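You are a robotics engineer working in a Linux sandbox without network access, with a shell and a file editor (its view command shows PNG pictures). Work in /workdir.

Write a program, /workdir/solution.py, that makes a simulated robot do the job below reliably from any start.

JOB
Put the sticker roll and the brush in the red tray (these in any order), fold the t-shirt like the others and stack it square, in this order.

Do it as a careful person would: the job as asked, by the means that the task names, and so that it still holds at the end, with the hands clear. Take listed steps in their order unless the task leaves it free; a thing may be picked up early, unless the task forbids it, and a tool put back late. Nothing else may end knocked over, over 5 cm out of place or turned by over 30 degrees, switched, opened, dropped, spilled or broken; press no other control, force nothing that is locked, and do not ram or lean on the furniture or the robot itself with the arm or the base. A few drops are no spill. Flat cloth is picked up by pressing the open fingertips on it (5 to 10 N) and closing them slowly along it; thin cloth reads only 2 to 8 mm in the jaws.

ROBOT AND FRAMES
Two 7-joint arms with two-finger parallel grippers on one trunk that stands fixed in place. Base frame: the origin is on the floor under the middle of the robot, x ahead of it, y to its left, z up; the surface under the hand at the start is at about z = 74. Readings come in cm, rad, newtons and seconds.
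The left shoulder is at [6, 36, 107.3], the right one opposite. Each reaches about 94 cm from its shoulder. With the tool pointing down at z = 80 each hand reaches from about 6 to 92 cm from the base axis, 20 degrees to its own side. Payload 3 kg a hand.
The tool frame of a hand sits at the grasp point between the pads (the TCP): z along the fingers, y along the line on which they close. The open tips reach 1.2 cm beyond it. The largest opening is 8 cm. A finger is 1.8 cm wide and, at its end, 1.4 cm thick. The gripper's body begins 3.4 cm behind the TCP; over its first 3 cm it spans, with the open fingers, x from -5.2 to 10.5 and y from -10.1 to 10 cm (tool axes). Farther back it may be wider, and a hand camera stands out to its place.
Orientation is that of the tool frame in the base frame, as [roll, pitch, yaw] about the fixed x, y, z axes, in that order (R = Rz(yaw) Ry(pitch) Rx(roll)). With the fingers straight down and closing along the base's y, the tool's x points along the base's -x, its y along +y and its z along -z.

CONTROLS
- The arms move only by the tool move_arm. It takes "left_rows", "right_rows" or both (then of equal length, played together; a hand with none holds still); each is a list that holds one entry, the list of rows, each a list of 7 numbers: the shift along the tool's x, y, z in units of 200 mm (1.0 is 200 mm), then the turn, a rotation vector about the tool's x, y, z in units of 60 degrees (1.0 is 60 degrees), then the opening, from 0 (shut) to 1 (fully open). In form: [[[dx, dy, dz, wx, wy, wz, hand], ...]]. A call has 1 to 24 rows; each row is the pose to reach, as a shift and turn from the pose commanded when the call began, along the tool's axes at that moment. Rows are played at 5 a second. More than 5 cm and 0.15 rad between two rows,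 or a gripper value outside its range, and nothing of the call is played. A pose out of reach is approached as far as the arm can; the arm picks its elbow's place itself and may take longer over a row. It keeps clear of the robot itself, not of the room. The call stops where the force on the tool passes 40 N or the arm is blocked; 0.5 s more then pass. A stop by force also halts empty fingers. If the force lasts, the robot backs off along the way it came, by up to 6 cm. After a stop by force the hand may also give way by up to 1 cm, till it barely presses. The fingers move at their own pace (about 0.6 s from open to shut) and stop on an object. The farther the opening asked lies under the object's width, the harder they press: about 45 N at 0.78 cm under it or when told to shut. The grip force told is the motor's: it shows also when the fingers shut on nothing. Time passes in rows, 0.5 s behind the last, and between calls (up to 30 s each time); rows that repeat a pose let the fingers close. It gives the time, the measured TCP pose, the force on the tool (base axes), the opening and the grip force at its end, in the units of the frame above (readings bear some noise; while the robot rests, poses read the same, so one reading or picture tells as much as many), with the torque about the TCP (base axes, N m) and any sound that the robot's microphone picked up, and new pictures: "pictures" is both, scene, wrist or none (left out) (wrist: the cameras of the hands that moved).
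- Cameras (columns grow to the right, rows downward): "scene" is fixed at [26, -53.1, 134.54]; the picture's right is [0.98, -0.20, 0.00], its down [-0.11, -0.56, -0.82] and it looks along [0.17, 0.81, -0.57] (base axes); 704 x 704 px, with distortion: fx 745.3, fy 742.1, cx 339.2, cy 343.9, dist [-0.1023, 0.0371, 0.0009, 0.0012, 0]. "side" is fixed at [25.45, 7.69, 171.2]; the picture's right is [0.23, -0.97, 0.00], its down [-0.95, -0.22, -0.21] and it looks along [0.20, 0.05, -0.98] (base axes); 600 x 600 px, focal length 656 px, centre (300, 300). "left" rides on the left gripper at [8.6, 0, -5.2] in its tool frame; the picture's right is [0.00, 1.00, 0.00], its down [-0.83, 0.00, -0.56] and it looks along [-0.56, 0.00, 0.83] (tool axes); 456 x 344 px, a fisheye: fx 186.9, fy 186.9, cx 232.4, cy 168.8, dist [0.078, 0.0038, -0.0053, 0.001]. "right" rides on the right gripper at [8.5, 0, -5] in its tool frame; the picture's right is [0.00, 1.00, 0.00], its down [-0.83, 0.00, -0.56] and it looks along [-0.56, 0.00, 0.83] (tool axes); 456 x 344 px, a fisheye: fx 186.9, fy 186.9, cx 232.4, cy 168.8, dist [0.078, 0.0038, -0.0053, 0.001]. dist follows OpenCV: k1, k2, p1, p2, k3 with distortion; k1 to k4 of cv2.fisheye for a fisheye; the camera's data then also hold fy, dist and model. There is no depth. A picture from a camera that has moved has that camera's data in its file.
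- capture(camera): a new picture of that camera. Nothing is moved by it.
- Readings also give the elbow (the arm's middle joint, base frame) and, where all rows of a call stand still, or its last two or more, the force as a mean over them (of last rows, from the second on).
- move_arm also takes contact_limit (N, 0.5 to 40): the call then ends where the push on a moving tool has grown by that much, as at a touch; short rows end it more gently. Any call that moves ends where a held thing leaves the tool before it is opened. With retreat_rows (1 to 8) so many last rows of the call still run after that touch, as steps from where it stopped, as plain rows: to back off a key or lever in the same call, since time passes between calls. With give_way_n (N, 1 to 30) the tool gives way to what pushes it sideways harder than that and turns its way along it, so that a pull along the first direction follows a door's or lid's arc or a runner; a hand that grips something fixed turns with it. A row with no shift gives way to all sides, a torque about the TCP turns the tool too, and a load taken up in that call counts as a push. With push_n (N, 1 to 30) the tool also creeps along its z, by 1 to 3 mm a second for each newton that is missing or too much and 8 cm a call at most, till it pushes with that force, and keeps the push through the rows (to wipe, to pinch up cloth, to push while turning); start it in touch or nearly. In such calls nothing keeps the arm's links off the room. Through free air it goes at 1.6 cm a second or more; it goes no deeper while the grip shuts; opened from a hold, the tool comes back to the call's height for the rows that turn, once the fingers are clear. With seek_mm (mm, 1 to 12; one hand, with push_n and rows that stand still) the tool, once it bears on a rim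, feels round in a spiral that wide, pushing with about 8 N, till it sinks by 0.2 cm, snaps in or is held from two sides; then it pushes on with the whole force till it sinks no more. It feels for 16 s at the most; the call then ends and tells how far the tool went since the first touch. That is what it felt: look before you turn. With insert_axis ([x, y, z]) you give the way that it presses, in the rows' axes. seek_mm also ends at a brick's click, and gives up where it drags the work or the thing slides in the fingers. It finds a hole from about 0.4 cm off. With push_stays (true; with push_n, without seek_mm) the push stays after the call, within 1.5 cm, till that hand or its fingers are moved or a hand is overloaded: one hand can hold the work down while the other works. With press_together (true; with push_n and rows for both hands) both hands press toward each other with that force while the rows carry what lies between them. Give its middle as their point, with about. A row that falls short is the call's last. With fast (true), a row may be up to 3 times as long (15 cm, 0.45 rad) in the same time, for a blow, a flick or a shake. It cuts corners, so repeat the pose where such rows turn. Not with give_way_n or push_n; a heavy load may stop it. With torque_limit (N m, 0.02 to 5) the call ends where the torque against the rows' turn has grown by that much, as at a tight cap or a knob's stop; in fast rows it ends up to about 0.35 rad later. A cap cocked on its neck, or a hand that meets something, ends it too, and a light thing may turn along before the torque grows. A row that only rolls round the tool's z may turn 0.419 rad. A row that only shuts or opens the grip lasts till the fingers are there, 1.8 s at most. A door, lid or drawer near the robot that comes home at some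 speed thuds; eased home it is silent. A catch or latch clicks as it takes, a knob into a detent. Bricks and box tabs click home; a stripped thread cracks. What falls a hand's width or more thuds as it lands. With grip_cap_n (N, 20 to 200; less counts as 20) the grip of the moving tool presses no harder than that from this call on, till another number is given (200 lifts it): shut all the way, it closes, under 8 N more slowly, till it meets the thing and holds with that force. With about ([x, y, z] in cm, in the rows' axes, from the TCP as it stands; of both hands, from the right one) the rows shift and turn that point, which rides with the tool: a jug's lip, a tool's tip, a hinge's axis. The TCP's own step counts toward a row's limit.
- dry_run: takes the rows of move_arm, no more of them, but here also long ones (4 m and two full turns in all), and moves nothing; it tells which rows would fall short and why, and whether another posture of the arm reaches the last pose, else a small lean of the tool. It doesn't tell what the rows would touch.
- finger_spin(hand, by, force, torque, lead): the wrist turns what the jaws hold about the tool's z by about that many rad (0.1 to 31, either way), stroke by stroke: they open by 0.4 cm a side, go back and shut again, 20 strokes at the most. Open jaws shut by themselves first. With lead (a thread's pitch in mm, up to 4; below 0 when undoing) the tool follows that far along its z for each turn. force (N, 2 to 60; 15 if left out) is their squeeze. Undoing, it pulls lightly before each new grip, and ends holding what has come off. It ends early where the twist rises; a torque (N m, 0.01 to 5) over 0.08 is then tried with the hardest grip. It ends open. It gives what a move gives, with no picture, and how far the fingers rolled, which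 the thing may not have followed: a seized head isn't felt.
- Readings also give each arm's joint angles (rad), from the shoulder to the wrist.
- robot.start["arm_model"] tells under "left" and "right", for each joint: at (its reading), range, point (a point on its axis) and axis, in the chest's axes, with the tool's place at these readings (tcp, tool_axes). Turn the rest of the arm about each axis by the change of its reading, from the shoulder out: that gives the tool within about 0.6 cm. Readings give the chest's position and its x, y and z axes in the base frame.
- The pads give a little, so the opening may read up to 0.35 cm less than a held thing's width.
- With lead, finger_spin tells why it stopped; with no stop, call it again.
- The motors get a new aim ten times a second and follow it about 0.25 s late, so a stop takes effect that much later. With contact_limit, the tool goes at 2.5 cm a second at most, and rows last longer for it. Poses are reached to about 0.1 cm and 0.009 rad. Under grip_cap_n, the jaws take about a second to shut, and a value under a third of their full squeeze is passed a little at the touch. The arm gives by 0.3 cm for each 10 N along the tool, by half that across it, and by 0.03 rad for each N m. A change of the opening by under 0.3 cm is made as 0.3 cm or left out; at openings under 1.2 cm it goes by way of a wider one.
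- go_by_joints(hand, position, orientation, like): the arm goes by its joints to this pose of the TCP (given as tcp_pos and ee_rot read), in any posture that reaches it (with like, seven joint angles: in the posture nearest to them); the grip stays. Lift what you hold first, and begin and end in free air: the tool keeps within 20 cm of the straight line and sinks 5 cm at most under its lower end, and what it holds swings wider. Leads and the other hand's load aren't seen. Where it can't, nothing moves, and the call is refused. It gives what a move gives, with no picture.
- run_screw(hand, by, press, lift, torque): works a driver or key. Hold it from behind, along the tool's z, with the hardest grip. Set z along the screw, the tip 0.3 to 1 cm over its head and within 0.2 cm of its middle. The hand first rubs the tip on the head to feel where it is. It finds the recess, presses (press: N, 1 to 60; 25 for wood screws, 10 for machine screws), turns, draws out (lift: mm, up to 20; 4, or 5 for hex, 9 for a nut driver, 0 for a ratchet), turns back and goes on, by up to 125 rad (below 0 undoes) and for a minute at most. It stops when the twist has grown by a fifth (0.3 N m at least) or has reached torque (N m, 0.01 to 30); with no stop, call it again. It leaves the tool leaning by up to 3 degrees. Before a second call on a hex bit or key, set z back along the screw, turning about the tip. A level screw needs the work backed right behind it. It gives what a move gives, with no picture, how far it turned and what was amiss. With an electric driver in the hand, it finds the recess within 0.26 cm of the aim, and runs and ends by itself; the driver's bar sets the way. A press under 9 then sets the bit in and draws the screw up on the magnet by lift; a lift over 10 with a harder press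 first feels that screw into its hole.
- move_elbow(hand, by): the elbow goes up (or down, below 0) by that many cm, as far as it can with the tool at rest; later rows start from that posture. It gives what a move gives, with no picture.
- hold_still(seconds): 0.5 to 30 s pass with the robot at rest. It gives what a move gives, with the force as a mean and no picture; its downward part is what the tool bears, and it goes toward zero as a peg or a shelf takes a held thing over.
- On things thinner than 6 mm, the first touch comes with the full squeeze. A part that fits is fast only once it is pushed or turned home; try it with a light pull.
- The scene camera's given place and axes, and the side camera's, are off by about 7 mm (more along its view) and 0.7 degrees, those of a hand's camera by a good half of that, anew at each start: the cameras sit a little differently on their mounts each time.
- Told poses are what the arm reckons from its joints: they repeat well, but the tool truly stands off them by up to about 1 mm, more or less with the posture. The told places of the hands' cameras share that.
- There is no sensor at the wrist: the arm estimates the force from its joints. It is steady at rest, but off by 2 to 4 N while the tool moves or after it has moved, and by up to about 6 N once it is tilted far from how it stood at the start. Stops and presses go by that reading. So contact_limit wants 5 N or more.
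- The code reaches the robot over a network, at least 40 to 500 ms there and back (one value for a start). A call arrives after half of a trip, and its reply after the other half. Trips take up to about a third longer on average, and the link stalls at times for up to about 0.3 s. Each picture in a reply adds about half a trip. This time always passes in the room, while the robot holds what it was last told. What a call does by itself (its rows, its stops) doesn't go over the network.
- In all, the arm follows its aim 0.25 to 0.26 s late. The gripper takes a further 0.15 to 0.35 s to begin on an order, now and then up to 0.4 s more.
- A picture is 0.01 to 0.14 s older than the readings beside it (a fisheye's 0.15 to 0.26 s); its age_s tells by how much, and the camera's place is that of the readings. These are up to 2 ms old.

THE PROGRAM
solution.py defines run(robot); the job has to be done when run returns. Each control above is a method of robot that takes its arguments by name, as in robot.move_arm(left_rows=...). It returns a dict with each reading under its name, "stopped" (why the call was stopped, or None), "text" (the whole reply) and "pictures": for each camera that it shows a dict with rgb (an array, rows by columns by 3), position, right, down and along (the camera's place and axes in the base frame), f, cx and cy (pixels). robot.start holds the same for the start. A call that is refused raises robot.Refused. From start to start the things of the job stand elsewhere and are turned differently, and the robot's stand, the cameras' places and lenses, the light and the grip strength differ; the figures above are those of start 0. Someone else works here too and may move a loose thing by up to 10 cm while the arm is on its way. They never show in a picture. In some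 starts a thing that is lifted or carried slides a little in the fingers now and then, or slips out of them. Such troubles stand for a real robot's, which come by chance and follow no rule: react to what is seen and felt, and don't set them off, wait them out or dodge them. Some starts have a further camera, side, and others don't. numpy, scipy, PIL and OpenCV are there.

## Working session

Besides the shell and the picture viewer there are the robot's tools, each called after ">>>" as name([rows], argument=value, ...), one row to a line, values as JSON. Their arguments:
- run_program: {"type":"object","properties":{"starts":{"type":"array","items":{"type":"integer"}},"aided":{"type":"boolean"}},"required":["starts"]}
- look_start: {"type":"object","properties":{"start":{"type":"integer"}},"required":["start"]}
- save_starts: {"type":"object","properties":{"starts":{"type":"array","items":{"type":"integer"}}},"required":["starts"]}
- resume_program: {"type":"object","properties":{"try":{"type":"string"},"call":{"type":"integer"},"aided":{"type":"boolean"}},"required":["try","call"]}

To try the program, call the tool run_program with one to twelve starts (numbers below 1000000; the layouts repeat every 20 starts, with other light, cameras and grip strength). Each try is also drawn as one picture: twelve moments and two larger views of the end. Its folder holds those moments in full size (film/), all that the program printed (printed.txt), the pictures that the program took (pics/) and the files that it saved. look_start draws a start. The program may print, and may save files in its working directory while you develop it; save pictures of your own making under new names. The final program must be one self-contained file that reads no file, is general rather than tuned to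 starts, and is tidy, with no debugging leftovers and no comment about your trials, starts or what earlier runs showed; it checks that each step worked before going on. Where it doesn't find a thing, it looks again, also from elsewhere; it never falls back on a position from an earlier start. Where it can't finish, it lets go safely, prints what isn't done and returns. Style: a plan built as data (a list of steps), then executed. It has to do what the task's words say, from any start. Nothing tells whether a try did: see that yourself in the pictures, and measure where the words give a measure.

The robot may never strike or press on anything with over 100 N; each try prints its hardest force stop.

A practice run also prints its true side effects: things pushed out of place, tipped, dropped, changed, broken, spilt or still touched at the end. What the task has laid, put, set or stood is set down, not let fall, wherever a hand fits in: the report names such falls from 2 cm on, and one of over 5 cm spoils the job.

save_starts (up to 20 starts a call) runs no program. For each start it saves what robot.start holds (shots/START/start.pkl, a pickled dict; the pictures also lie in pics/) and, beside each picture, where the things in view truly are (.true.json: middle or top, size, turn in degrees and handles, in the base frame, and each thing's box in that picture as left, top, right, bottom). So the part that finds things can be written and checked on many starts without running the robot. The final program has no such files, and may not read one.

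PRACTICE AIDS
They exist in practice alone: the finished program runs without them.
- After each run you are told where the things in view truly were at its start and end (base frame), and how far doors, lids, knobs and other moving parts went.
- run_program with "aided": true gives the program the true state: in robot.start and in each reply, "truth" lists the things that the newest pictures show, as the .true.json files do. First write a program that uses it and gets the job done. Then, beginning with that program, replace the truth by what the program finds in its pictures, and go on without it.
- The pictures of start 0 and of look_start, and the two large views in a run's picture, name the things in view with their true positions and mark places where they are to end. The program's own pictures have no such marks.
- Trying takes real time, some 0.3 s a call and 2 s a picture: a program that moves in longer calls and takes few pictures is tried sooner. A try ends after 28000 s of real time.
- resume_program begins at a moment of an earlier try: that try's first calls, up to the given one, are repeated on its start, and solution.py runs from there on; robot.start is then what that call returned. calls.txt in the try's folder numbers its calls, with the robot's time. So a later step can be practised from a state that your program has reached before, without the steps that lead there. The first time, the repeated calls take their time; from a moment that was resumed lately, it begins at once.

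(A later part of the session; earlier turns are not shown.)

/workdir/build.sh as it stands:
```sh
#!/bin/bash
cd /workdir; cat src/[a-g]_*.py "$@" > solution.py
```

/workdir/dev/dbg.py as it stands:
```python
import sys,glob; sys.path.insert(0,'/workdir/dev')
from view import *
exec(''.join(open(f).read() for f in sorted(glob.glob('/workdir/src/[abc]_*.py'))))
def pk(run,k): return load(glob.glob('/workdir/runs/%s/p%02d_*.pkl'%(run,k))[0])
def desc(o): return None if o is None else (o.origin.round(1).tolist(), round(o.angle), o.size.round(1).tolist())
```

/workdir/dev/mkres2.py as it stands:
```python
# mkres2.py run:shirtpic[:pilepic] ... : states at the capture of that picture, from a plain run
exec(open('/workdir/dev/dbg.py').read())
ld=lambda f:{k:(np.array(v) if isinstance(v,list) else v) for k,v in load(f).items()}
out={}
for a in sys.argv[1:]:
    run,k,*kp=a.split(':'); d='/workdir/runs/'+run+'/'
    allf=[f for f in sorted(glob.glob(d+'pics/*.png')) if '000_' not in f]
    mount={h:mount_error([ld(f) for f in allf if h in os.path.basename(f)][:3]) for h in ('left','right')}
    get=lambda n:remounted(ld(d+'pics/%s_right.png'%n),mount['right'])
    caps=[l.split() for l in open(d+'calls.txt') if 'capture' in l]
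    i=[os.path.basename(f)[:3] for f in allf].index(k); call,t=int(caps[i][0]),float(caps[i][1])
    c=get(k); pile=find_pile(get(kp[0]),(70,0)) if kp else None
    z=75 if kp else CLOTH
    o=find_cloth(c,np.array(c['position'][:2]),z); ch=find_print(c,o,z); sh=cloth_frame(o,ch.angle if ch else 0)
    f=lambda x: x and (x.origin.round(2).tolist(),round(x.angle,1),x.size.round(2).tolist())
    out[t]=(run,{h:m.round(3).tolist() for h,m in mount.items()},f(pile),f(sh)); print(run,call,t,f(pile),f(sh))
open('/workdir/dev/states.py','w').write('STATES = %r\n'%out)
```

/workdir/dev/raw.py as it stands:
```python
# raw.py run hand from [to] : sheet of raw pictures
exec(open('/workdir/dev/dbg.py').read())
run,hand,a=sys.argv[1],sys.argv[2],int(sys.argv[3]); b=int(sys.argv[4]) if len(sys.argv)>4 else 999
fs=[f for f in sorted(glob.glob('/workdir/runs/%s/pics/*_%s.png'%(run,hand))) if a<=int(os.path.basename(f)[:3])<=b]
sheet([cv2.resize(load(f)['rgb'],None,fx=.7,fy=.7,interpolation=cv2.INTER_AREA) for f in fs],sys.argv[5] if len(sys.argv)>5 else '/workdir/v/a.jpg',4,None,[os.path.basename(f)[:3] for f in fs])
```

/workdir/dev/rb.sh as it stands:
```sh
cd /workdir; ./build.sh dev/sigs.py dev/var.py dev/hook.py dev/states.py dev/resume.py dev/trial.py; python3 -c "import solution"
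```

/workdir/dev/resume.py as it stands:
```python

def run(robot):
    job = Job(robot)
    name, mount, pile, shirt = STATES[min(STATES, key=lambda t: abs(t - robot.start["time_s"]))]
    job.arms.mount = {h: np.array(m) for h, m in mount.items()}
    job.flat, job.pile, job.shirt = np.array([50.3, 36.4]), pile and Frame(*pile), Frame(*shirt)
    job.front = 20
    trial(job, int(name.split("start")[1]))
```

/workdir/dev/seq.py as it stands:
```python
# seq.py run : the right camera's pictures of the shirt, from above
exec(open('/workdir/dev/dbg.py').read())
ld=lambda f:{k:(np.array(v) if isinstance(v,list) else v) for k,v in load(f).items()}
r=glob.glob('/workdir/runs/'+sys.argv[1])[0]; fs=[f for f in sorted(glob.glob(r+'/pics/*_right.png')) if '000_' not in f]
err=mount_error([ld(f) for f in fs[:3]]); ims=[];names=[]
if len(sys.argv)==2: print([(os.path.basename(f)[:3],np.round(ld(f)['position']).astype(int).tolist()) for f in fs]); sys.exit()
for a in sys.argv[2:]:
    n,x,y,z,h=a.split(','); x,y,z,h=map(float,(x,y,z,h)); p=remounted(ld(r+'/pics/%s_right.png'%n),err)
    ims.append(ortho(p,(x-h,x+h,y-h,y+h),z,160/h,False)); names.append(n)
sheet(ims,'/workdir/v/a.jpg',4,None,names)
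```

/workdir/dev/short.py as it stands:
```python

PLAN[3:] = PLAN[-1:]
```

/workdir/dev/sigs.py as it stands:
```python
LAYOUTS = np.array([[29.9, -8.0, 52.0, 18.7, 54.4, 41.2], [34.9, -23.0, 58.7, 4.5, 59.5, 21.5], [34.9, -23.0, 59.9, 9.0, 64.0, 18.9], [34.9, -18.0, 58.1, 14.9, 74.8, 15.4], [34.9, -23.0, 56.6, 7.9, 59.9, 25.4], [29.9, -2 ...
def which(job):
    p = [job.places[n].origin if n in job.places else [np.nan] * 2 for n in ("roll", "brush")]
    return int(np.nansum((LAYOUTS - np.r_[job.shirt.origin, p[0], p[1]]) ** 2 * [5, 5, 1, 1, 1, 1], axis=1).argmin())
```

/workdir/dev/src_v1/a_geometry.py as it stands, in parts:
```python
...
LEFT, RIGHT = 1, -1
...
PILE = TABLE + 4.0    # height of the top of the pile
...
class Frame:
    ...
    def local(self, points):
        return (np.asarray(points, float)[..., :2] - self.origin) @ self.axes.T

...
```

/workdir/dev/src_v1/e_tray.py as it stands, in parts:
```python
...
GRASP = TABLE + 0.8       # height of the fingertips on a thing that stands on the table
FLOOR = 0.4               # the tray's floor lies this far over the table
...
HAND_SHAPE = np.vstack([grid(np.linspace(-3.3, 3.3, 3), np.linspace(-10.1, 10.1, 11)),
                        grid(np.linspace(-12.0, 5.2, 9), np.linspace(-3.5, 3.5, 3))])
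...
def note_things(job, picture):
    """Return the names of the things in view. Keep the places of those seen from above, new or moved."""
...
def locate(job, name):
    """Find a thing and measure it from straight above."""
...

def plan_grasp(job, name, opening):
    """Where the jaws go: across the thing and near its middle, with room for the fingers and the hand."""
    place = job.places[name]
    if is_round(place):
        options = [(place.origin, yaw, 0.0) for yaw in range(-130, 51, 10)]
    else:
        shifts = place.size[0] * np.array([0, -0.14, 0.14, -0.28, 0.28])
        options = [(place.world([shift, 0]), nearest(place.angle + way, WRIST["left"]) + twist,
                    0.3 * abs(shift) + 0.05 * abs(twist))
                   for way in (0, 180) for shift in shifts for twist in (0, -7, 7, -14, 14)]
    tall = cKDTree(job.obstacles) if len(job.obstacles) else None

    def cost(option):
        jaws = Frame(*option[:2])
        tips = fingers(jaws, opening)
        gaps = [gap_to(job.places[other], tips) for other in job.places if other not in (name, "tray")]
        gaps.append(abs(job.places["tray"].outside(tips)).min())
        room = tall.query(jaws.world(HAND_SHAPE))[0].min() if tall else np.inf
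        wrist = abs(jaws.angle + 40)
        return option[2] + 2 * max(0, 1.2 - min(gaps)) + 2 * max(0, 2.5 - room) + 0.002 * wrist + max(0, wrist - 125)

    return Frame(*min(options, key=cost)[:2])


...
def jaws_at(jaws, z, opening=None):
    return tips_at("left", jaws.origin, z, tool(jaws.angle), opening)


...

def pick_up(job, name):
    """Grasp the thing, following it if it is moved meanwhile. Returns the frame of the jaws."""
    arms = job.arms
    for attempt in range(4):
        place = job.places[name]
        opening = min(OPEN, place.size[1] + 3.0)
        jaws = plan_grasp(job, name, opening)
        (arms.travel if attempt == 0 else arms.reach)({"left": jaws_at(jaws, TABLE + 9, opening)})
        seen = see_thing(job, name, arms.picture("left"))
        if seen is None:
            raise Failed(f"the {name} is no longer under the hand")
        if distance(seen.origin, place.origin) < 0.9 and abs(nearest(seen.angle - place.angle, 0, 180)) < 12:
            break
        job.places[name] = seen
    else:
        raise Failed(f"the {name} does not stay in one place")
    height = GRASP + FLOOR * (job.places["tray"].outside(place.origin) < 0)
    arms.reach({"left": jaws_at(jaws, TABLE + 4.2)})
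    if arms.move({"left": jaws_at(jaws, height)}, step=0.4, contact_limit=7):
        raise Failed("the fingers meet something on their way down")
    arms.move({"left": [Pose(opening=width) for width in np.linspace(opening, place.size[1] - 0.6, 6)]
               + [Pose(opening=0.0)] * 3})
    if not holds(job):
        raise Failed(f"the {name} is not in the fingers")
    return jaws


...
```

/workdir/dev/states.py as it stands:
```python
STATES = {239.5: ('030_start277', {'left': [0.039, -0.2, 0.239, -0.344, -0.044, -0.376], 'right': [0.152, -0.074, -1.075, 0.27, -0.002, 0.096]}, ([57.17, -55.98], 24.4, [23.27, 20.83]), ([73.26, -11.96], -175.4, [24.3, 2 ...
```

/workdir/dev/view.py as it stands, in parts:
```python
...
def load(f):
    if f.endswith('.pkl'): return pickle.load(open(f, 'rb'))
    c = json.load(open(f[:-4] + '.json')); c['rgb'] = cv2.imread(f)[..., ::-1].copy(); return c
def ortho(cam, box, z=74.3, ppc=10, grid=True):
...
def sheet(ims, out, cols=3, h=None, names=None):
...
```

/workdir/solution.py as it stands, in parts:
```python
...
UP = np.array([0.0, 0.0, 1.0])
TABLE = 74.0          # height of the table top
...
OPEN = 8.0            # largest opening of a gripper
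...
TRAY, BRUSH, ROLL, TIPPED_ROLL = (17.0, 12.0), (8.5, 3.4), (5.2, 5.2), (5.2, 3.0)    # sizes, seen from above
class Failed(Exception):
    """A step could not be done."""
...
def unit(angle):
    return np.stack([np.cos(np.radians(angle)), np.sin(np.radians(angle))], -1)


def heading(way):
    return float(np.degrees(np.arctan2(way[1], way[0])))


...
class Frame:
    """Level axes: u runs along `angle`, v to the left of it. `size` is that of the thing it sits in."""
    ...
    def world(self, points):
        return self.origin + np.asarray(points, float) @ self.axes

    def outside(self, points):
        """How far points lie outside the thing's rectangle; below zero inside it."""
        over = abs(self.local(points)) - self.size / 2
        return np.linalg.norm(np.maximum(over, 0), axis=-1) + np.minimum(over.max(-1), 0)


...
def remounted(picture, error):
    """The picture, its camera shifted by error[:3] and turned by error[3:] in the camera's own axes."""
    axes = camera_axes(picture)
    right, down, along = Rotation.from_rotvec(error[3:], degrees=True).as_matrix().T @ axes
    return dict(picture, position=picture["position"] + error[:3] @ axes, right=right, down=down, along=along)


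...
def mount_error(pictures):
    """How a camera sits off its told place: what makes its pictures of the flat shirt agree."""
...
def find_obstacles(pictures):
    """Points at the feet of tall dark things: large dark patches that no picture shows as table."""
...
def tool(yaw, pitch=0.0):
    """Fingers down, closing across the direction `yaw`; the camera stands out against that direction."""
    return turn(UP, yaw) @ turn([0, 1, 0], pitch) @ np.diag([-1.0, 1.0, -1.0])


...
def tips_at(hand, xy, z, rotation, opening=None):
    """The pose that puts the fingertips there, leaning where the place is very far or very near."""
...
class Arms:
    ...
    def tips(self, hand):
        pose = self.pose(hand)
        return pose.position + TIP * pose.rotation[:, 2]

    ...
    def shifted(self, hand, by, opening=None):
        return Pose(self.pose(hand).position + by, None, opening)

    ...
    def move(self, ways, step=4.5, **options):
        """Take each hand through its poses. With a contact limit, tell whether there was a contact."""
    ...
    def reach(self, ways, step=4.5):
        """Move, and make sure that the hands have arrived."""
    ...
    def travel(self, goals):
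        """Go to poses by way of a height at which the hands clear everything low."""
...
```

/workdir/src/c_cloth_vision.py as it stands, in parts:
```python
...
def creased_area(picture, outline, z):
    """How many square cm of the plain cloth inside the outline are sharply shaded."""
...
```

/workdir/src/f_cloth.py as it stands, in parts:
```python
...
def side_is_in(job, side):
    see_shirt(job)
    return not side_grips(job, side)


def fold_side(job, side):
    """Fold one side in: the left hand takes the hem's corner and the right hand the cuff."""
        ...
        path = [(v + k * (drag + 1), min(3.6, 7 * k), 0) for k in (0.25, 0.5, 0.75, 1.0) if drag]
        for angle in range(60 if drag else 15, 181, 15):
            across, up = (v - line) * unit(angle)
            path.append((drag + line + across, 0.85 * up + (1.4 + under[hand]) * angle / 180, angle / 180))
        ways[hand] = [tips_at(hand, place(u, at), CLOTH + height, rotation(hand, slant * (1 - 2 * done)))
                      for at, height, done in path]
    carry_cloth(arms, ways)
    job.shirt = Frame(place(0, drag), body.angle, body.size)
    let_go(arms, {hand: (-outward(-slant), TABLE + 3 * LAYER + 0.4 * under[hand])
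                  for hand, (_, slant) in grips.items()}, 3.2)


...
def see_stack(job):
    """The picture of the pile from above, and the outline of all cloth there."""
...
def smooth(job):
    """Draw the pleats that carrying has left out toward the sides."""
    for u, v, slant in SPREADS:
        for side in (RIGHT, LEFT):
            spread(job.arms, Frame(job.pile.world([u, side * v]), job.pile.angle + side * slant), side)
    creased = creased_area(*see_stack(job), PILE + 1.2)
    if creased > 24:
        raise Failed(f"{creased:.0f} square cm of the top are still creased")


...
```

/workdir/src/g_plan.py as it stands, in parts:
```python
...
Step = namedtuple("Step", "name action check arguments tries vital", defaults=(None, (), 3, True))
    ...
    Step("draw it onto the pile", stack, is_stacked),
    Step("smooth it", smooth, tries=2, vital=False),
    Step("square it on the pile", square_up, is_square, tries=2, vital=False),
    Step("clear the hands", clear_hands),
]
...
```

```bash
cd /workdir; python3 dev/fin.py 041 "304:53.0,-66.1,-68 305:46.8,-64.8,-85 306:44.1,-44.3,-89 308:53.0,-58.3,-87 309:37.2,-58.0,-82 310:56.2,-49.9,-90 311:37.0,-52.9,-84 315:39.9,-59.9,-98 317:56.2,-56.2,-66 319:38.9,-52.8,-79 322:51.9,-65.7,-97"; python3 -c "
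import cv2; a=cv2.imread('/workdir/v/a.jpg'); cv2.imwrite('/workdir/v/a.jpg',cv2.resize(a,None,fx=.75,fy=.75,interpolation=cv2.INTER_AREA))"; python3 dev/raw.py 041_start307 left 1 48 /workdir/v/c.jpg; sed -n '14,44p' runs/041_start307/calls.txt | tr '\n' ';'; ls runs/041_start307/film
```

```text
304 beyond pile: collar 0.6 fold 0.4 left -0.4 right 0.7 | outline 25.6 x 21.6 turned -2.0 fill 0.90 | collar off -1.1 | creased 10
305 beyond pile: collar 1.5 fold -0.3 left 0.6 right -0.1 | outline 25.2 x 21.2 turned 2.5 fill 0.92 | collar off 0.9 | creased 6
306 beyond pile: collar 0.5 fold 0.4 left -0.4 right -0.0 | outline 25.3 x 21.0 turned -1.0 fill 0.92 | collar off -0.4 | creased 18
308 beyond pile: collar 1.0 fold -0.6 left 1.0 right -0.5 | outline 24.6 x 22.0 turned 2.0 fill 0.92 | collar off 0.1 | creased 13
309 beyond pile: collar 1.2 fold -0.3 left -0.6 right 0.3 | outline 25.3 x 21.1 turned -0.4 fill 0.91 | collar off -0.6 | creased 10
310 beyond pile: collar 1.3 fold -1.1 left 0.7 right 0.2 | outline 24.7 x 22.3 turned 0.0 fill 0.91 | collar off 1.0 | creased 69
311 beyond pile: collar 1.2 fold -0.3 left 1.0 right -0.7 | outline 25.3 x 21.8 turned 0.1 fill 0.91 | collar off 1.3 | creased 6
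315 beyond pile: collar 1.3 fold -0.3 left 0.4 right -0.1 | outline 25.4 x 21.2 turned 1.7 fill 0.91 | collar off 0.5 | creased 5
317 beyond pile: collar 1.5 fold -1.2 left 0.1 right 0.2 | outline 24.8 x 21.6 turned 1.3 fill 0.92 | collar off 0.5 | creased 7
319 beyond pile: collar 0.4 fold 0.4 left 1.0 right -0.4 | outline 24.8 x 22.0 turned 3.4 fill 0.90 | collar off 0.1 | creased 6
322 beyond pile: collar 1.6 fold -0.4 left 1.3 right -0.4 | outline 24.9 x 22.3 turned 5.4 fill 0.91 | collar off 1.6 | creased 15
14 22.9 s capture;15 27.2 s move_arm;16 27.4 s capture;17 28.8 s move_arm;18 31.3 s move_arm;19 34.3 s move_arm;20 35.8 s move_arm;21 37.3 s move_arm;22 38.8 s move_arm;23 39.7 s move_arm;24 43.3 s move_arm;25 43.5 s capture;26 46.5 s move_arm;27 46.7 s capture;28 48.8 s move_arm;29 49.0 s capture;30 53.3 s move_arm;31 53.4 s capture;32 54.8 s move_arm;33 56.3 s move_arm;34 57.4 s move_arm;35 59.0 s move_arm;36 59.9 s move_arm;37 63.4 s move_arm;38 63.6 s capture;39 66.7 s move_arm;40 66.9 s capture;41 71.3 s move_arm;42 71.5 s capture;43 72.9 s move_arm;44 74.4 s move_arm;00_0s.png
01_13s.png
02_34s.png
03_46s.png
04_59s.png
05_73s.png
06_91s.png
07_103s.png
08_114s.png
09_129s.png
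10_153s.png
11_167s.png
```

View /workdir/v/a.jpg

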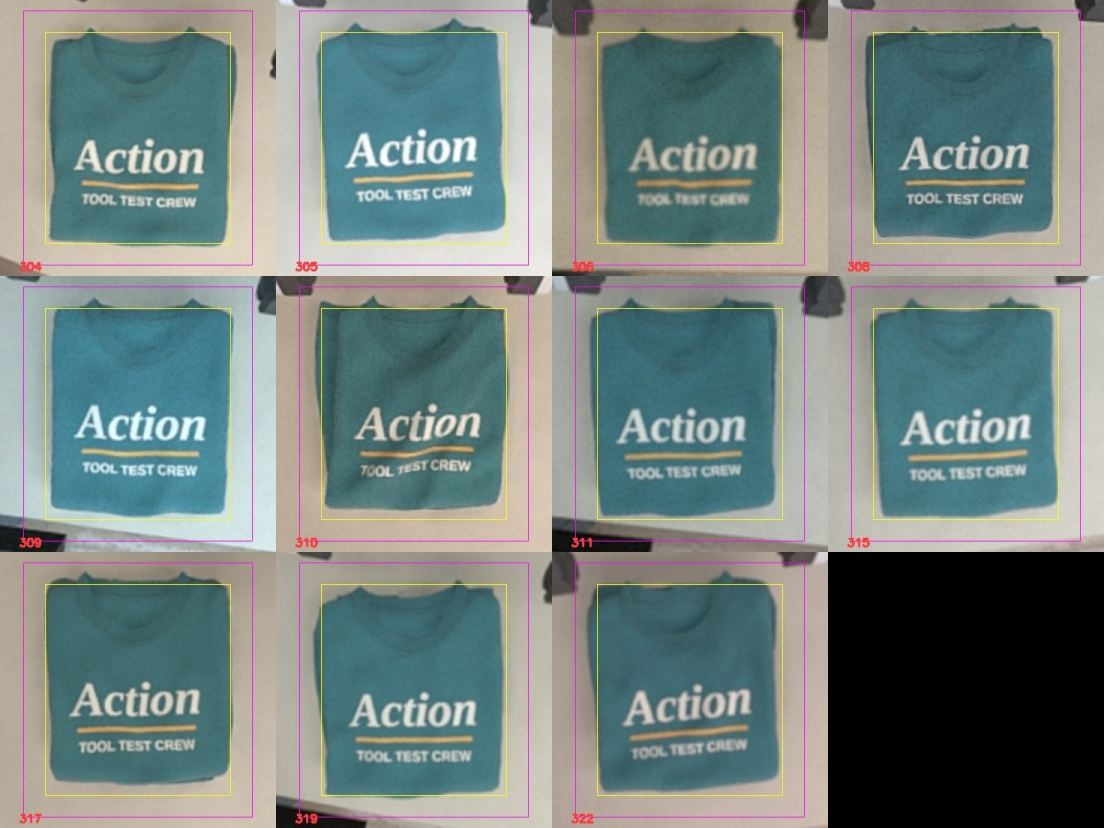

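View /workdir/v/c.jpg

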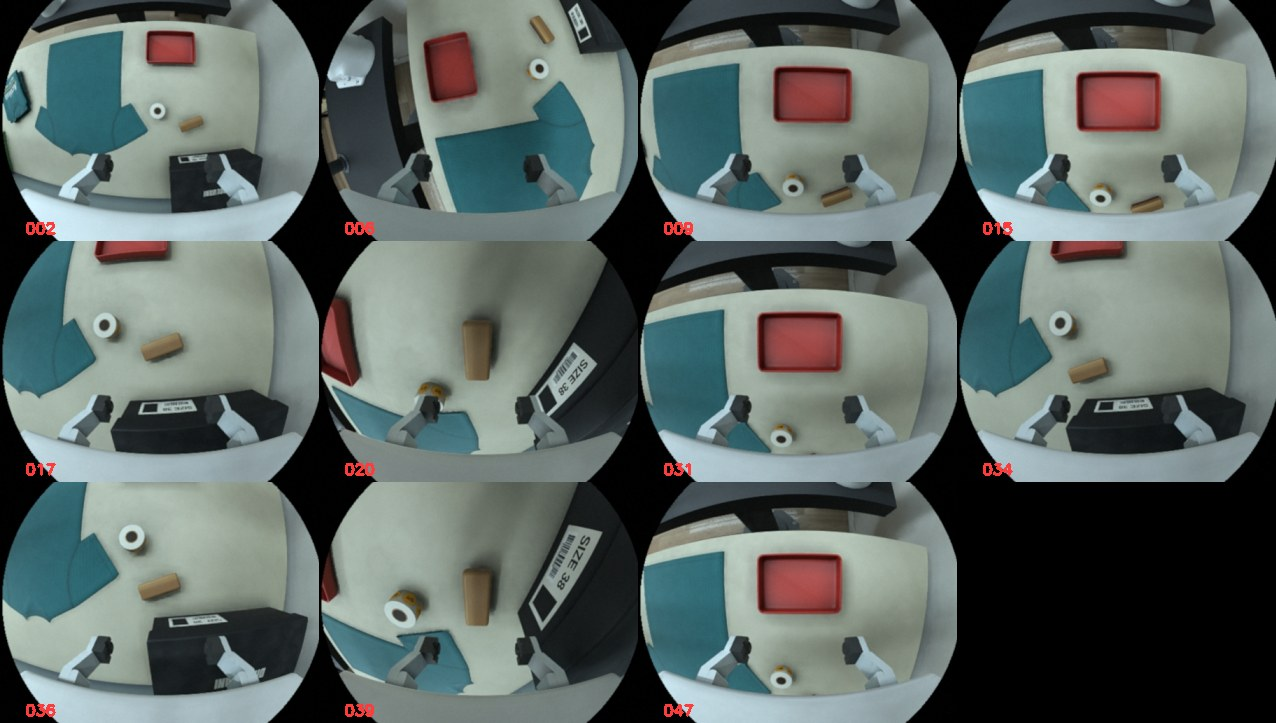

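```bash
cd /workdir; cp solution.py dev/final_v2.txt; cp -r src dev/src_v2; python3 - <<'E'
def sub(f,a,b):
    s=open('/workdir/src/'+f).read(); assert s.count(a)==1,(f,a,s.count(a)); open('/workdir/src/'+f,'w').write(s.replace(a,b))
sub('e_tray.py','''def plan_grasp(job, name, opening):''','''def room_for(job, jaws):
    """How far the hand keeps from tall things."""
    return cKDTree(job.obstacles).query(jaws.world(HAND_SHAPE))[0].min() if len(job.obstacles) else np.inf


def plan_grasp(job, name, opening):''')
sub('e_tray.py','''    tall = cKDTree(job.obstacles) if len(job.obstacles) else None
''','')
sub('e_tray.py','''        room = tall.query(jaws.world(HAND_SHAPE))[0].min() if tall else np.inf
        wrist = abs(jaws.angle + 40)
''','''        room, wrist = room_for(job, jaws), abs(jaws.angle + 40)
''')
sub('e_tray.py','''def pick_up(job, name):''','''def draw_clear(job, name):
    """Press the shut fingers on a thing that lies too near to a tall one, and draw it away from there."""
    arms, place = job.arms, job.places[name]
    gaps = np.linalg.norm(job.obstacles - place.origin, axis=1)
    toward = heading(job.obstacles[gaps < gaps.min() + 1].mean(0) - place.origin)

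    def pose(back, z):    # the hand turns its narrow side to the tall thing and leans away from it
        return tips_at("left", place.origin - back * unit(toward), z, tool(min(toward, 80), -12), 0.0)

    arms.travel({"left": pose(0, TABLE + 9)})
    if arms.move({"left": pose(0, TABLE + 1.5)}, step=0.4, contact_limit=5) and arms.tips("left")[2] < TABLE + 4:
        arms.move({"left": pose(5, arms.tips("left")[2])}, step=0.5, push_n=5)
    arms.move({"left": arms.shifted("left", 6 * UP)})
    locate(job, name)


def pick_up(job, name):''')
sub('e_tray.py','''    for attempt in range(4):
        place = job.places[name]
        opening = min(OPEN, place.size[1] + 3.0)
        jaws = plan_grasp(job, name, opening)
''','''    for attempt in range(5):
        place = job.places[name]
        opening = min(OPEN, place.size[1] + 3.0)
        jaws = plan_grasp(job, name, opening)
        if room_for(job, jaws) < 1.5:
            draw_clear(job, name)
            continue
''')
sub('e_tray.py','''        raise Failed(f"the {name} does not stay in one place")
    height = GRASP + FLOOR * (job.places["tray"].outside(place.origin) < 0)
    arms.reach({"left": jaws_at(jaws, TABLE + 4.2)})
    if arms.move({"left": jaws_at(jaws, height)}, step=0.4, contact_limit=7):
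        raise Failed("the fingers meet something on their way down")
''','''        raise Failed(f"the {name} does not stay where the hand can take it")
    height = GRASP + FLOOR * (job.places["tray"].outside(place.origin) < 0)
    for z, limit in ((TABLE + 4.2, 10), (height, 7)):
        if arms.move({"left": jaws_at(jaws, z)}, step=0.4, contact_limit=limit):
            raise Failed("the hand meets something on its way down")
''')
E
./build.sh; cat > dev/room.py <<'E'
import sys,glob,os; sys.path.insert(0,'/workdir/dev'); sys.path.insert(0,'/workdir')
from view import load
from solution import *
import multiprocessing as mp
ld=lambda f:{k:(np.array(v) if isinstance(v,list) else v) for k,v in load(f).items()}
class J: pass
def one(r):
    fs=[f for f in sorted(glob.glob(r+'/pics/*_left.png')) if '000_' not in f]; ps=[ld(f) for f in fs[:3]]
    err=mount_error(ps); ps=[remounted(p,err) for p in ps]; job=J(); job.places={}; job.front=22
    for p in reversed(ps): note_things(job,p)
    o=find_obstacles(ps); job.obstacles=o[o[:,0]>38]
    for f in fs[3:5]: note_things(job,remounted(ld(f),err))
    out=r[-3:]
    if r.endswith('307'): job.places['brush']=Frame((70.5,24.1),109,BRUSH); near=np.linalg.norm(job.obstacles-[70.5,24.1],axis=1); out+=' near %.1f %s'%(near.min(),job.obstacles[near<near.min()+1].mean(0).round(1))
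    for n in ('brush','roll'):
        if n in job.places: out+=' %.1f'%room_for(job,plan_grasp(job,n,min(8,job.places[n].size[1]+3)))
    return out
with mp.Pool(2) as P: print('; '.join(P.map(one,sorted(sum([glob.glob('/workdir/runs/'+a+'_*') for a in sys.argv[1:]],[])))))
E
timeout 500 python3 dev/room.py 040 041; python3 dev/seq.py 041_start310 | tail -c 330; grep capture runs/041_start307/calls.txt | sed -n '10,12p'
```

```text
292 16.2 12.7; 293 11.7 14.4; 294 15.1 4.0; 295 13.3 12.2; 296 12.0 19.7; 297 14.2 14.3; 298 19.6 15.2; 299 5.3 14.2; 300 16.2 17.4; 301 12.7 15.9; 302 12.2 15.0; 303 3.0 15.9; 304 13.4 17.1; 305 15.3 3.4; 306 5.8 17.0; 307 near 7.3 [77.9 24.6] 0.9 8.4; 308 6.8 9.6; 309 9.6 26.1; 310 11.6 31.6; 311 18.0 12.4; 315 13.2 12.3; 317 13.7 14.0; 319 4.8 14.6; 322 12.3 14.7
 110]), ('160', [57, -50, 110]), ('162', [59, -8, 110]), ('172', [59, -7, 110]), ('174', [59, -8, 110]), ('177', [57, -50, 110]), ('186', [69, -47, 110]), ('188', [57, -50, 110]), ('190', [57, -50, 108]), ('192', [69, -47, 110]), ('205', [57, -50, 108]), ('229', [57, -50, 108]), ('231', [57, -50, 108]), ('240', [57, -50, 108])]
25 43.5 s capture
27 46.7 s capture
29 49.0 s capture
```

```bash
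cd /workdir; ./build.sh dev/short.py; python3 dev/seq.py 041_start310 162,59,-8,75,18 192,84,-49,75,18 205,57,-50,79,18 229,57,-50,79,18; python3 -c "
import cv2; cv2.imwrite('/workdir/v/b.jpg',cv2.imread('/workdir/v/a.jpg'))"
```

```text
(no output)
```

>>> resume_program(try="041_start307", call=25)

```text
start 307: the program ran to its end; ended at 144 s after 53 calls; force stops 0; side effects: none; picture: runs/042_start307/film.png
truly, at the start (base frame, cm): sticker roll middle [60.4, 18.7, 75.5], turned -51.0 degrees; red tray top [38.0, 23.0, 74.4], turned 90.0 degrees; brush middle [65.0, 30.4, 75.2], turned 111.0 degrees; teal t-shirt middle [55.9, -13.0, 74.2], its own corners (two of the hem, then the upper outer ends) [[29.9, -31.2, 74.2], [29.9, 5.2, 74.3], [68.6, 14.5, 74.3], [68.6, -40.4, 74.3]], the middle of its top edge [78.3, -13.0, 74.2], 100% lying open; red tray middle [38.0, 23.0, 75.5], turned -90.0 degrees; box lid middle [86.0, 39.0, 84.2], turned -86.0 degrees; shoe box middle [86.0, 39.0, 79.8], turned -86.0 degrees
truly, at the end (base frame, cm): sticker roll middle [38.1, 20.6, 75.9], turned -71.0 degrees; red tray top [38.0, 23.0, 74.4], turned 90.0 degrees; brush middle [38.3, 26.0, 75.6], turned 180.0 degrees; teal t-shirt middle [55.9, -13.0, 74.2], its own corners (two of the hem, then the upper outer ends) [[29.9, -31.2, 74.2], [29.9, 5.2, 74.3], [68.6, 14.5, 74.3], [68.6, -40.4, 74.3]], the middle of its top edge [78.3, -13.0, 74.2], 100% lying open; red tray middle [38.0, 23.0, 75.5], turned -90.0 degrees; folded teal t-shirt middle [52.3, -56.0, 77.1], turned -64.0 degrees; folded teal t-shirt middle [53.0, -55.2, 75.0], turned -66.0 degrees; box lid middle [86.0, 39.0, 84.2], turned -86.0 degrees
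Done
```

View /workdir/v/b.jpg

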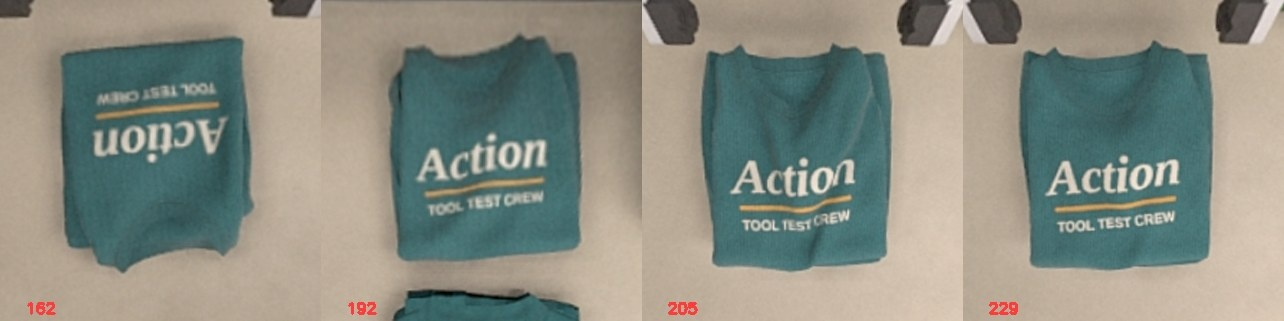

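```bash
cd /workdir; python3 - <<'E'
def sub(f,a,b):
    s=open('/workdir/src/'+f).read(); assert s.count(a)==1,(f,a,s.count(a)); open('/workdir/src/'+f,'w').write(s.replace(a,b))
sub('f_cloth.py','''    creased = creased_area(*see_stack(job), PILE + 1.2)
    if creased > 24:
        raise Failed(f"{creased:.0f} square cm of the top are still creased")
''','''

def is_smooth(job):
    return creased_area(*see_stack(job), PILE + 1.2) < 24
''')
sub('g_plan.py','''    Step("smooth it", smooth, tries=2, vital=False),
    Step("square it on the pile", square_up, is_square, tries=2, vital=False),
''','''    Step("spread it out", smooth, tries=2, vital=False),
    Step("square it on the pile", square_up, is_square, tries=2, vital=False),
    Step("smooth what is still creased", smooth, is_smooth, tries=2, vital=False),
''')
E
./build.sh; timeout 550 python3 dev/sh.py 040 041 | sed 's/0.._start//; s/first.*| left//' | awk '{$1=$1};1'; python3 -c "
import cv2; a=cv2.imread('/workdir/v/a.jpg'); print(a.shape)"
```

```text
292 [ 9.7 9.9 10.1 10.1 9.6] right [ 9.4 10.8 10.8 10.8 10.8]
293 [10.1 10.4 10.4 10.2 9.7] right [ 9.9 10.8 10.4 10.3 9.8]
294 [10.4 11.7 12.1 11.9 11.6] right [ 9.9 10.1 9.4 8.9 8.3]
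295 [10.2 10.5 10.5 10.2 10. ] right [10. 10.5 10.2 10. 9.7]
296 [ 9.6 10.1 10. 9.6 9.5] right [ 9.7 11. 11.2 11. 10.5]
297 [10.1 10.5 10.6 10.6 10.5] right [ 9.9 10.5 10.4 10. 9.5]
298 [10.5 10.8 10.8 10.8 10.5] right [10.2 10.5 10.2 9.8 9.5]
299 [10.4 10.6 10.3 9.9 9.4] right [10.2 10.6 10.2 10.1 9.9]
300 [ 9.8 10.2 10. 10. 10. ] right [10.2 10.8 10.8 10.7 10.3]
301 [10.4 10.9 11. 10.9 10.4] right [10.3 10.1 9.6 9.3 8.8]
302 [ 8.9 10.4 10.9 10.7 10.2] right [10.3 11.6 11.1 10.5 9.6]
303 [10.3 10.8 10.9 10.8 10.3] right [10.2 10.2 9.7 9.4 8.9]
304 [10.5 10.8 10.8 10.5 9.8] right [10. 10.5 9.9 9.2 8.5]
305 [10.3 10.5 10.5 10.3 10. ] right [10.2 10.5 10.2 10. 9.7]
306 [10.1 10.4 10.4 9.9 9.1] right [10.1 10.6 10.4 10.1 9.7]
307
308 [10.3 10.8 11. 11. 10.8] right [10.2 10.4 9.9 9.7 9.2]
309 [10.3 10.8 11. 10.8 10.8] right [10. 10.2 9.9 9.4 8.9]
310 [10.2 10.9 11.2 11.2 10.1] right [10.3 10.3 9.3 7.8 6.6]
311 [10.4 10.5 10.5 10.4 10. ] right [10.5 10.5 10.3 10.1 9.8]
315 [10. 10.2 10.2 9.8 9.3] right [10.2 10.7 10.7 10.5 10.3]
317 [10.6 10.6 10.4 10.3 9.4] right [10.6 10.7 10.6 10.1 9.9]
319 [ 9.8 10.6 10.6 10.6 10. ] right [ 9.7 10.5 10.2 9.9 9.5]
322 [10.2 10.9 10.9 10.7 10.4] right [10.1 10.3 10.3 10.1 9.8]
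(741, 1116, 3)
```

View /workdir/v/a.jpg

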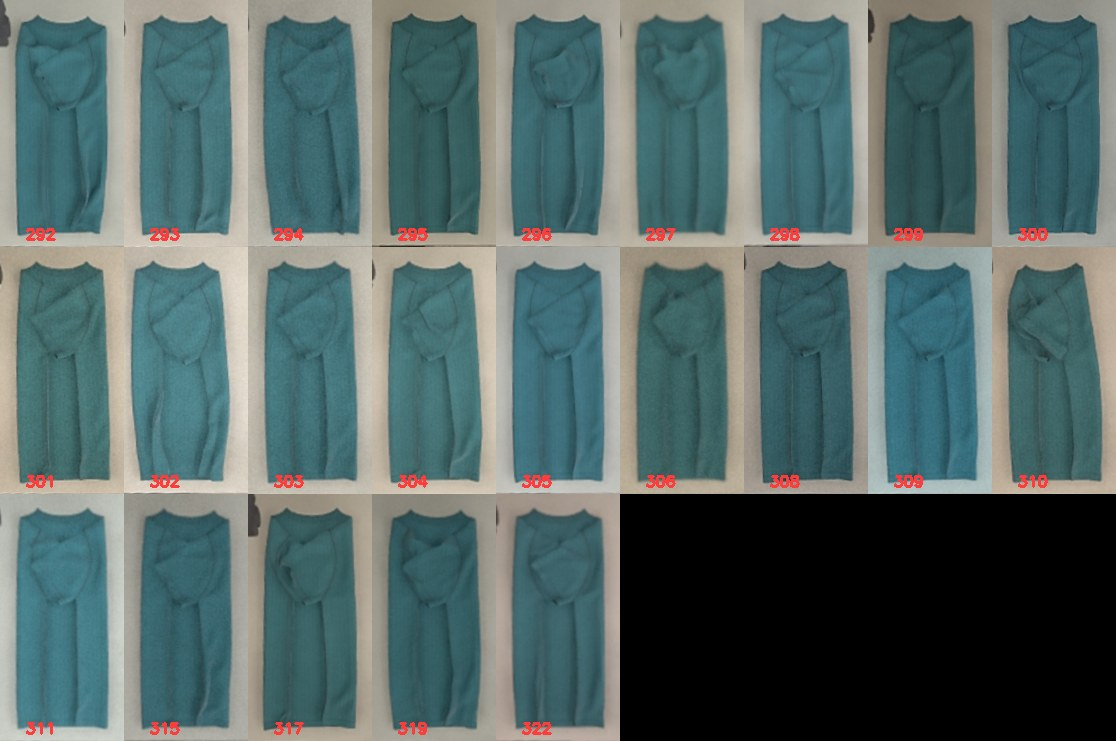

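```bash
cd /workdir; python3 dev/seq.py 041_start310 | head -c 330 | tail -c 250; echo; k=$(ls runs/041_start310/pics | grep right.png | grep -v 000_ | sed -n 5p | cut -c1-3); python3 dev/mkres2.py 041_start310:$k 030_start277:074
cat > dev/trial.py <<'E'

RAISE = 0.0
_lg = let_go
def let_go(arms, strokes, opening):
    strokes = dict(strokes); way, z = strokes["right"]; strokes["right"] = way, z + RAISE
    _lg(arms, strokes, opening)
def trial(job, start):
    job.pile = Frame((50, -70), 0, (23.2, 20.8))
    side_is_in(job, RIGHT); fold_side(job, RIGHT); side_is_in(job, RIGHT)
    u, v = Frame(job.shirt.origin, 0).local(job.outline).T
    print("RAISE", RAISE, [round(float(np.ptp(v[abs(u - a) < 0.5])), 1) for a in (2, 15, 28, u.max() - 12, u.max() - 4.5)])
E
bash dev/rb.sh
```

```text
9', [59, -8, 118]), ('103', [60, -8, 118]), ('105', [59, -11, 118]), ('120', [59, -11, 118]), ('122', [59, -8, 118]), ('124', [59, -8, 118]), ('134', [35, -24, 107]), ('141', [51, -7, 110]), ('143', [52, -8, 110]), ('157', [59, -7, 110]), ('160', [57
041_start310 83 137.3 None ([34.52, -11.46], 0.8, [49.91, 28.55])
030_start277 57 122.2 None ([34.72, -16.61], 0.5, [49.84, 28.51])
```

>>> resume_program(try="041_start310", call=83)

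```text
start 310: the program ran to its end; ended at 163 s after 14 calls; force stops 0; side effects: none; picture: runs/043_start310/film.png
truly, at the start (base frame, cm): sticker roll middle [42.2, 23.0, 75.5], turned 29.0 degrees; red tray top [48.8, 38.5, 74.4], turned 79.0 degrees; brush middle [63.7, 34.6, 75.2], turned 157.0 degrees; teal t-shirt middle [60.9, -8.0, 74.2], its own corners (two of the hem, then the upper outer ends) [[34.9, -26.2, 74.2], [34.9, 10.2, 74.3], [73.6, 19.5, 74.3], [73.6, -35.5, 74.3]], the middle of its top edge [83.3, -8.0, 74.2], 100% lying open; red tray middle [48.8, 38.5, 75.5], turned -101.0 degrees
truly, at the end (base frame, cm): sticker roll middle [49.5, 41.5, 75.9], turned -2.0 degrees; red tray top [48.8, 38.5, 74.4], turned 79.0 degrees; brush middle [48.3, 35.7, 76.1], turned 169.0 degrees; teal t-shirt middle [59.7, -6.8, 74.8], its own corners (two of the hem, then the upper outer ends) [[35.1, -11.1, 75.7], [35.2, -5.0, 75.6], [71.5, -6.6, 75.3], [70.3, -0.9, 78.0]], the middle of its top edge [82.3, -6.7, 74.2], 51% lying open; red tray middle [48.8, 38.5, 75.5], turned -101.0 degrees
0.36/0.31 RAISE 0.0 [20.3, 21.2, 20.2, 18.8, 16.2]
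```

```bash
cd /workdir; sed -i 's/^RAISE = .*/RAISE = 0.6/' dev/trial.py; bash dev/rb.sh
```

```text
(no output)
```

>>> resume_program(try="041_start310", call=83)

```text
start 310: the program ran to its end; ended at 162 s after 14 calls; force stops 0; side effects: none; picture: runs/044_start310/film.png
truly, at the start (base frame, cm): sticker roll middle [42.2, 23.0, 75.5], turned 29.0 degrees; red tray top [48.8, 38.5, 74.4], turned 79.0 degrees; brush middle [63.7, 34.6, 75.2], turned 157.0 degrees; teal t-shirt middle [60.9, -8.0, 74.2], its own corners (two of the hem, then the upper outer ends) [[34.9, -26.2, 74.2], [34.9, 10.2, 74.3], [73.6, 19.5, 74.3], [73.6, -35.5, 74.3]], the middle of its top edge [83.3, -8.0, 74.2], 100% lying open; red tray middle [48.8, 38.5, 75.5], turned -101.0 degrees
truly, at the end (base frame, cm): sticker roll middle [49.5, 41.5, 75.9], turned -2.0 degrees; red tray top [48.8, 38.5, 74.4], turned 79.0 degrees; brush middle [48.3, 35.7, 76.1], turned 169.0 degrees; teal t-shirt middle [60.3, -7.9, 74.7], its own corners (two of the hem, then the upper outer ends) [[35.3, -10.4, 75.5], [35.2, -5.0, 75.7], [72.9, -12.4, 74.9], [71.2, -2.4, 76.9]], the middle of its top edge [82.7, -7.9, 74.2], 53% lying open; red tray middle [48.8, 38.5, 75.5], turned -101.0 degrees
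0.46/0.31 RAISE 0.6 [20.0, 21.0, 20.8, 20.3, 18.8]
```

>>> resume_program(try="030_start277", call=57)

```text
start 277: the program ran to its end; ended at 153 s after 14 calls; force stops 0; side effects: none; picture: runs/045_start277/film.png
truly, at the start (base frame, cm): sticker roll middle [60.1, 15.4, 75.5], turned 63.0 degrees; red tray top [43.0, 23.0, 74.4], turned 90.0 degrees; brush middle [62.5, 25.3, 75.2], turned 26.0 degrees; teal t-shirt middle [60.9, -13.0, 74.2], its own corners (two of the hem, then the upper outer ends) [[34.9, -31.2, 74.2], [34.9, 5.2, 74.3], [73.6, 14.5, 74.3], [73.6, -40.4, 74.3]], the middle of its top edge [83.3, -13.0, 74.2], 100% lying open; red tray middle [43.0, 23.0, 75.5], turned -90.0 degrees
truly, at the end (base frame, cm): sticker roll middle [42.9, 20.4, 75.9], turned 43.0 degrees; red tray top [43.0, 23.0, 74.4], turned 90.0 degrees; brush middle [42.9, 26.1, 75.6], turned 0.0 degrees; teal t-shirt middle [60.3, -13.1, 74.7], its own corners (two of the hem, then the upper outer ends) [[36.2, -15.5, 75.6], [35.1, -9.9, 75.7], [73.3, -15.5, 75.5], [72.4, -7.7, 76.5]], the middle of its top edge [82.7, -13.1, 74.2], 54% lying open; red tray middle [43.0, 23.0, 75.5], turned -90.0 degrees
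0.29/0.34 RAISE 0.6 [20.0, 20.8, 20.7, 20.0, 19.5]
```

```bash
cd /workdir; sed -i 's/^RAISE = .*/RAISE = 1.1/' dev/trial.py; bash dev/rb.sh
```

```text
(no output)
```

>>> resume_program(try="041_start310", call=83)

```text
start 310: the program ran to its end; ended at 162 s after 14 calls; force stops 0; side effects: none; picture: runs/046_start310/film.png
truly, at the start (base frame, cm): sticker roll middle [42.2, 23.0, 75.5], turned 29.0 degrees; red tray top [48.8, 38.5, 74.4], turned 79.0 degrees; brush middle [63.7, 34.6, 75.2], turned 157.0 degrees; teal t-shirt middle [60.9, -8.0, 74.2], its own corners (two of the hem, then the upper outer ends) [[34.9, -26.2, 74.2], [34.9, 10.2, 74.3], [73.6, 19.5, 74.3], [73.6, -35.5, 74.3]], the middle of its top edge [83.3, -8.0, 74.2], 100% lying open; red tray middle [48.8, 38.5, 75.5], turned -101.0 degrees
truly, at the end (base frame, cm): sticker roll middle [49.5, 41.5, 75.9], turned -2.0 degrees; red tray top [48.8, 38.5, 74.4], turned 79.0 degrees; brush middle [48.3, 35.7, 76.1], turned 169.0 degrees; teal t-shirt middle [60.2, -7.8, 74.8], its own corners (two of the hem, then the upper outer ends) [[35.3, -11.0, 75.7], [35.2, -5.0, 75.7], [72.8, -11.3, 75.8], [71.9, -2.2, 77.0]], the middle of its top edge [82.7, -8.0, 74.2], 53% lying open; red tray middle [48.8, 38.5, 75.5], turned -101.0 degrees
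0.35/0.31 RAISE 1.1 [20.3, 21.2, 20.7, 20.2, 18.7]
```

>>> resume_program(try="030_start277", call=57)

```text
start 277: the program ran to its end; ended at 151 s after 13 calls; force stops 0; side effects: none; picture: runs/047_start277/film.png
truly, at the start (base frame, cm): sticker roll middle [60.1, 15.4, 75.5], turned 63.0 degrees; red tray top [43.0, 23.0, 74.4], turned 90.0 degrees; brush middle [62.5, 25.3, 75.2], turned 26.0 degrees; teal t-shirt middle [60.9, -13.0, 74.2], its own corners (two of the hem, then the upper outer ends) [[34.9, -31.2, 74.2], [34.9, 5.2, 74.3], [73.6, 14.5, 74.3], [73.6, -40.4, 74.3]], the middle of its top edge [83.3, -13.0, 74.2], 100% lying open; red tray middle [43.0, 23.0, 75.5], turned -90.0 degrees
truly, at the end (base frame, cm): sticker roll middle [42.9, 20.4, 75.9], turned 43.0 degrees; red tray top [43.0, 23.0, 74.4], turned 90.0 degrees; brush middle [42.9, 26.1, 75.6], turned 0.0 degrees; teal t-shirt middle [60.4, -13.2, 74.8], its own corners (two of the hem, then the upper outer ends) [[35.5, -16.0, 75.6], [35.1, -10.0, 75.7], [73.4, -15.6, 75.5], [73.8, -11.2, 78.0]], the middle of its top edge [82.7, -13.0, 74.2], 54% lying open; red tray middle [43.0, 23.0, 75.5], turned -90.0 degrees
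0.26/0.36 RAISE 1.1 [20.5, 21.2, 20.8, 20.2, 18.8]
```

```bash
cd /workdir; python3 - <<'E'
exec(open('/workdir/dev/dbg.py').read())
ims=[];names=[]
for r in ('043','044','046','045','047'):
    r=glob.glob('/workdir/runs/'+r+'*')[0]; p=load(sorted(glob.glob(r+'/p[0-9]*.pkl'))[-1]); y=-8 if '310' in r else -13
    ims.append(ortho(p,(56,86,y-13,y+13),75,9,False)); names.append(r[-12:])
sheet(ims,'/workdir/v/a.jpg',5,None,names)
E
```

```text
(no output)
```

View /workdir/v/a.jpg

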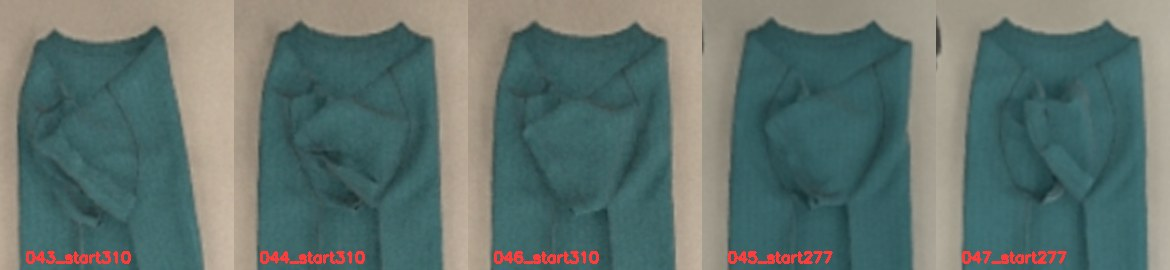

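```bash
cd /workdir; sed -i 's/TABLE + 3 \* LAYER + 0.4 \* under\[hand\])/TABLE + 3 * LAYER + under[hand])/' src/f_cloth.py; ./build.sh; python3 -c "import solution"; awk 'length>120' solution.py; diff dev/final_v2.txt solution.py | grep -c '^[<>]'; grep -n "LAYER + under" solution.py; python3 -m pyflakes solution.py 2>&1 | head -3; cp solution.py dev/final_v3.txt; md5sum solution.py
```

```text
50
963:    let_go(arms, {hand: (-outward(-slant), TABLE + 3 * LAYER + under[hand])
python3.13: No module named pyflakes
f204e29ac4b39fecdd23f390bf3d60fc  solution.py
```

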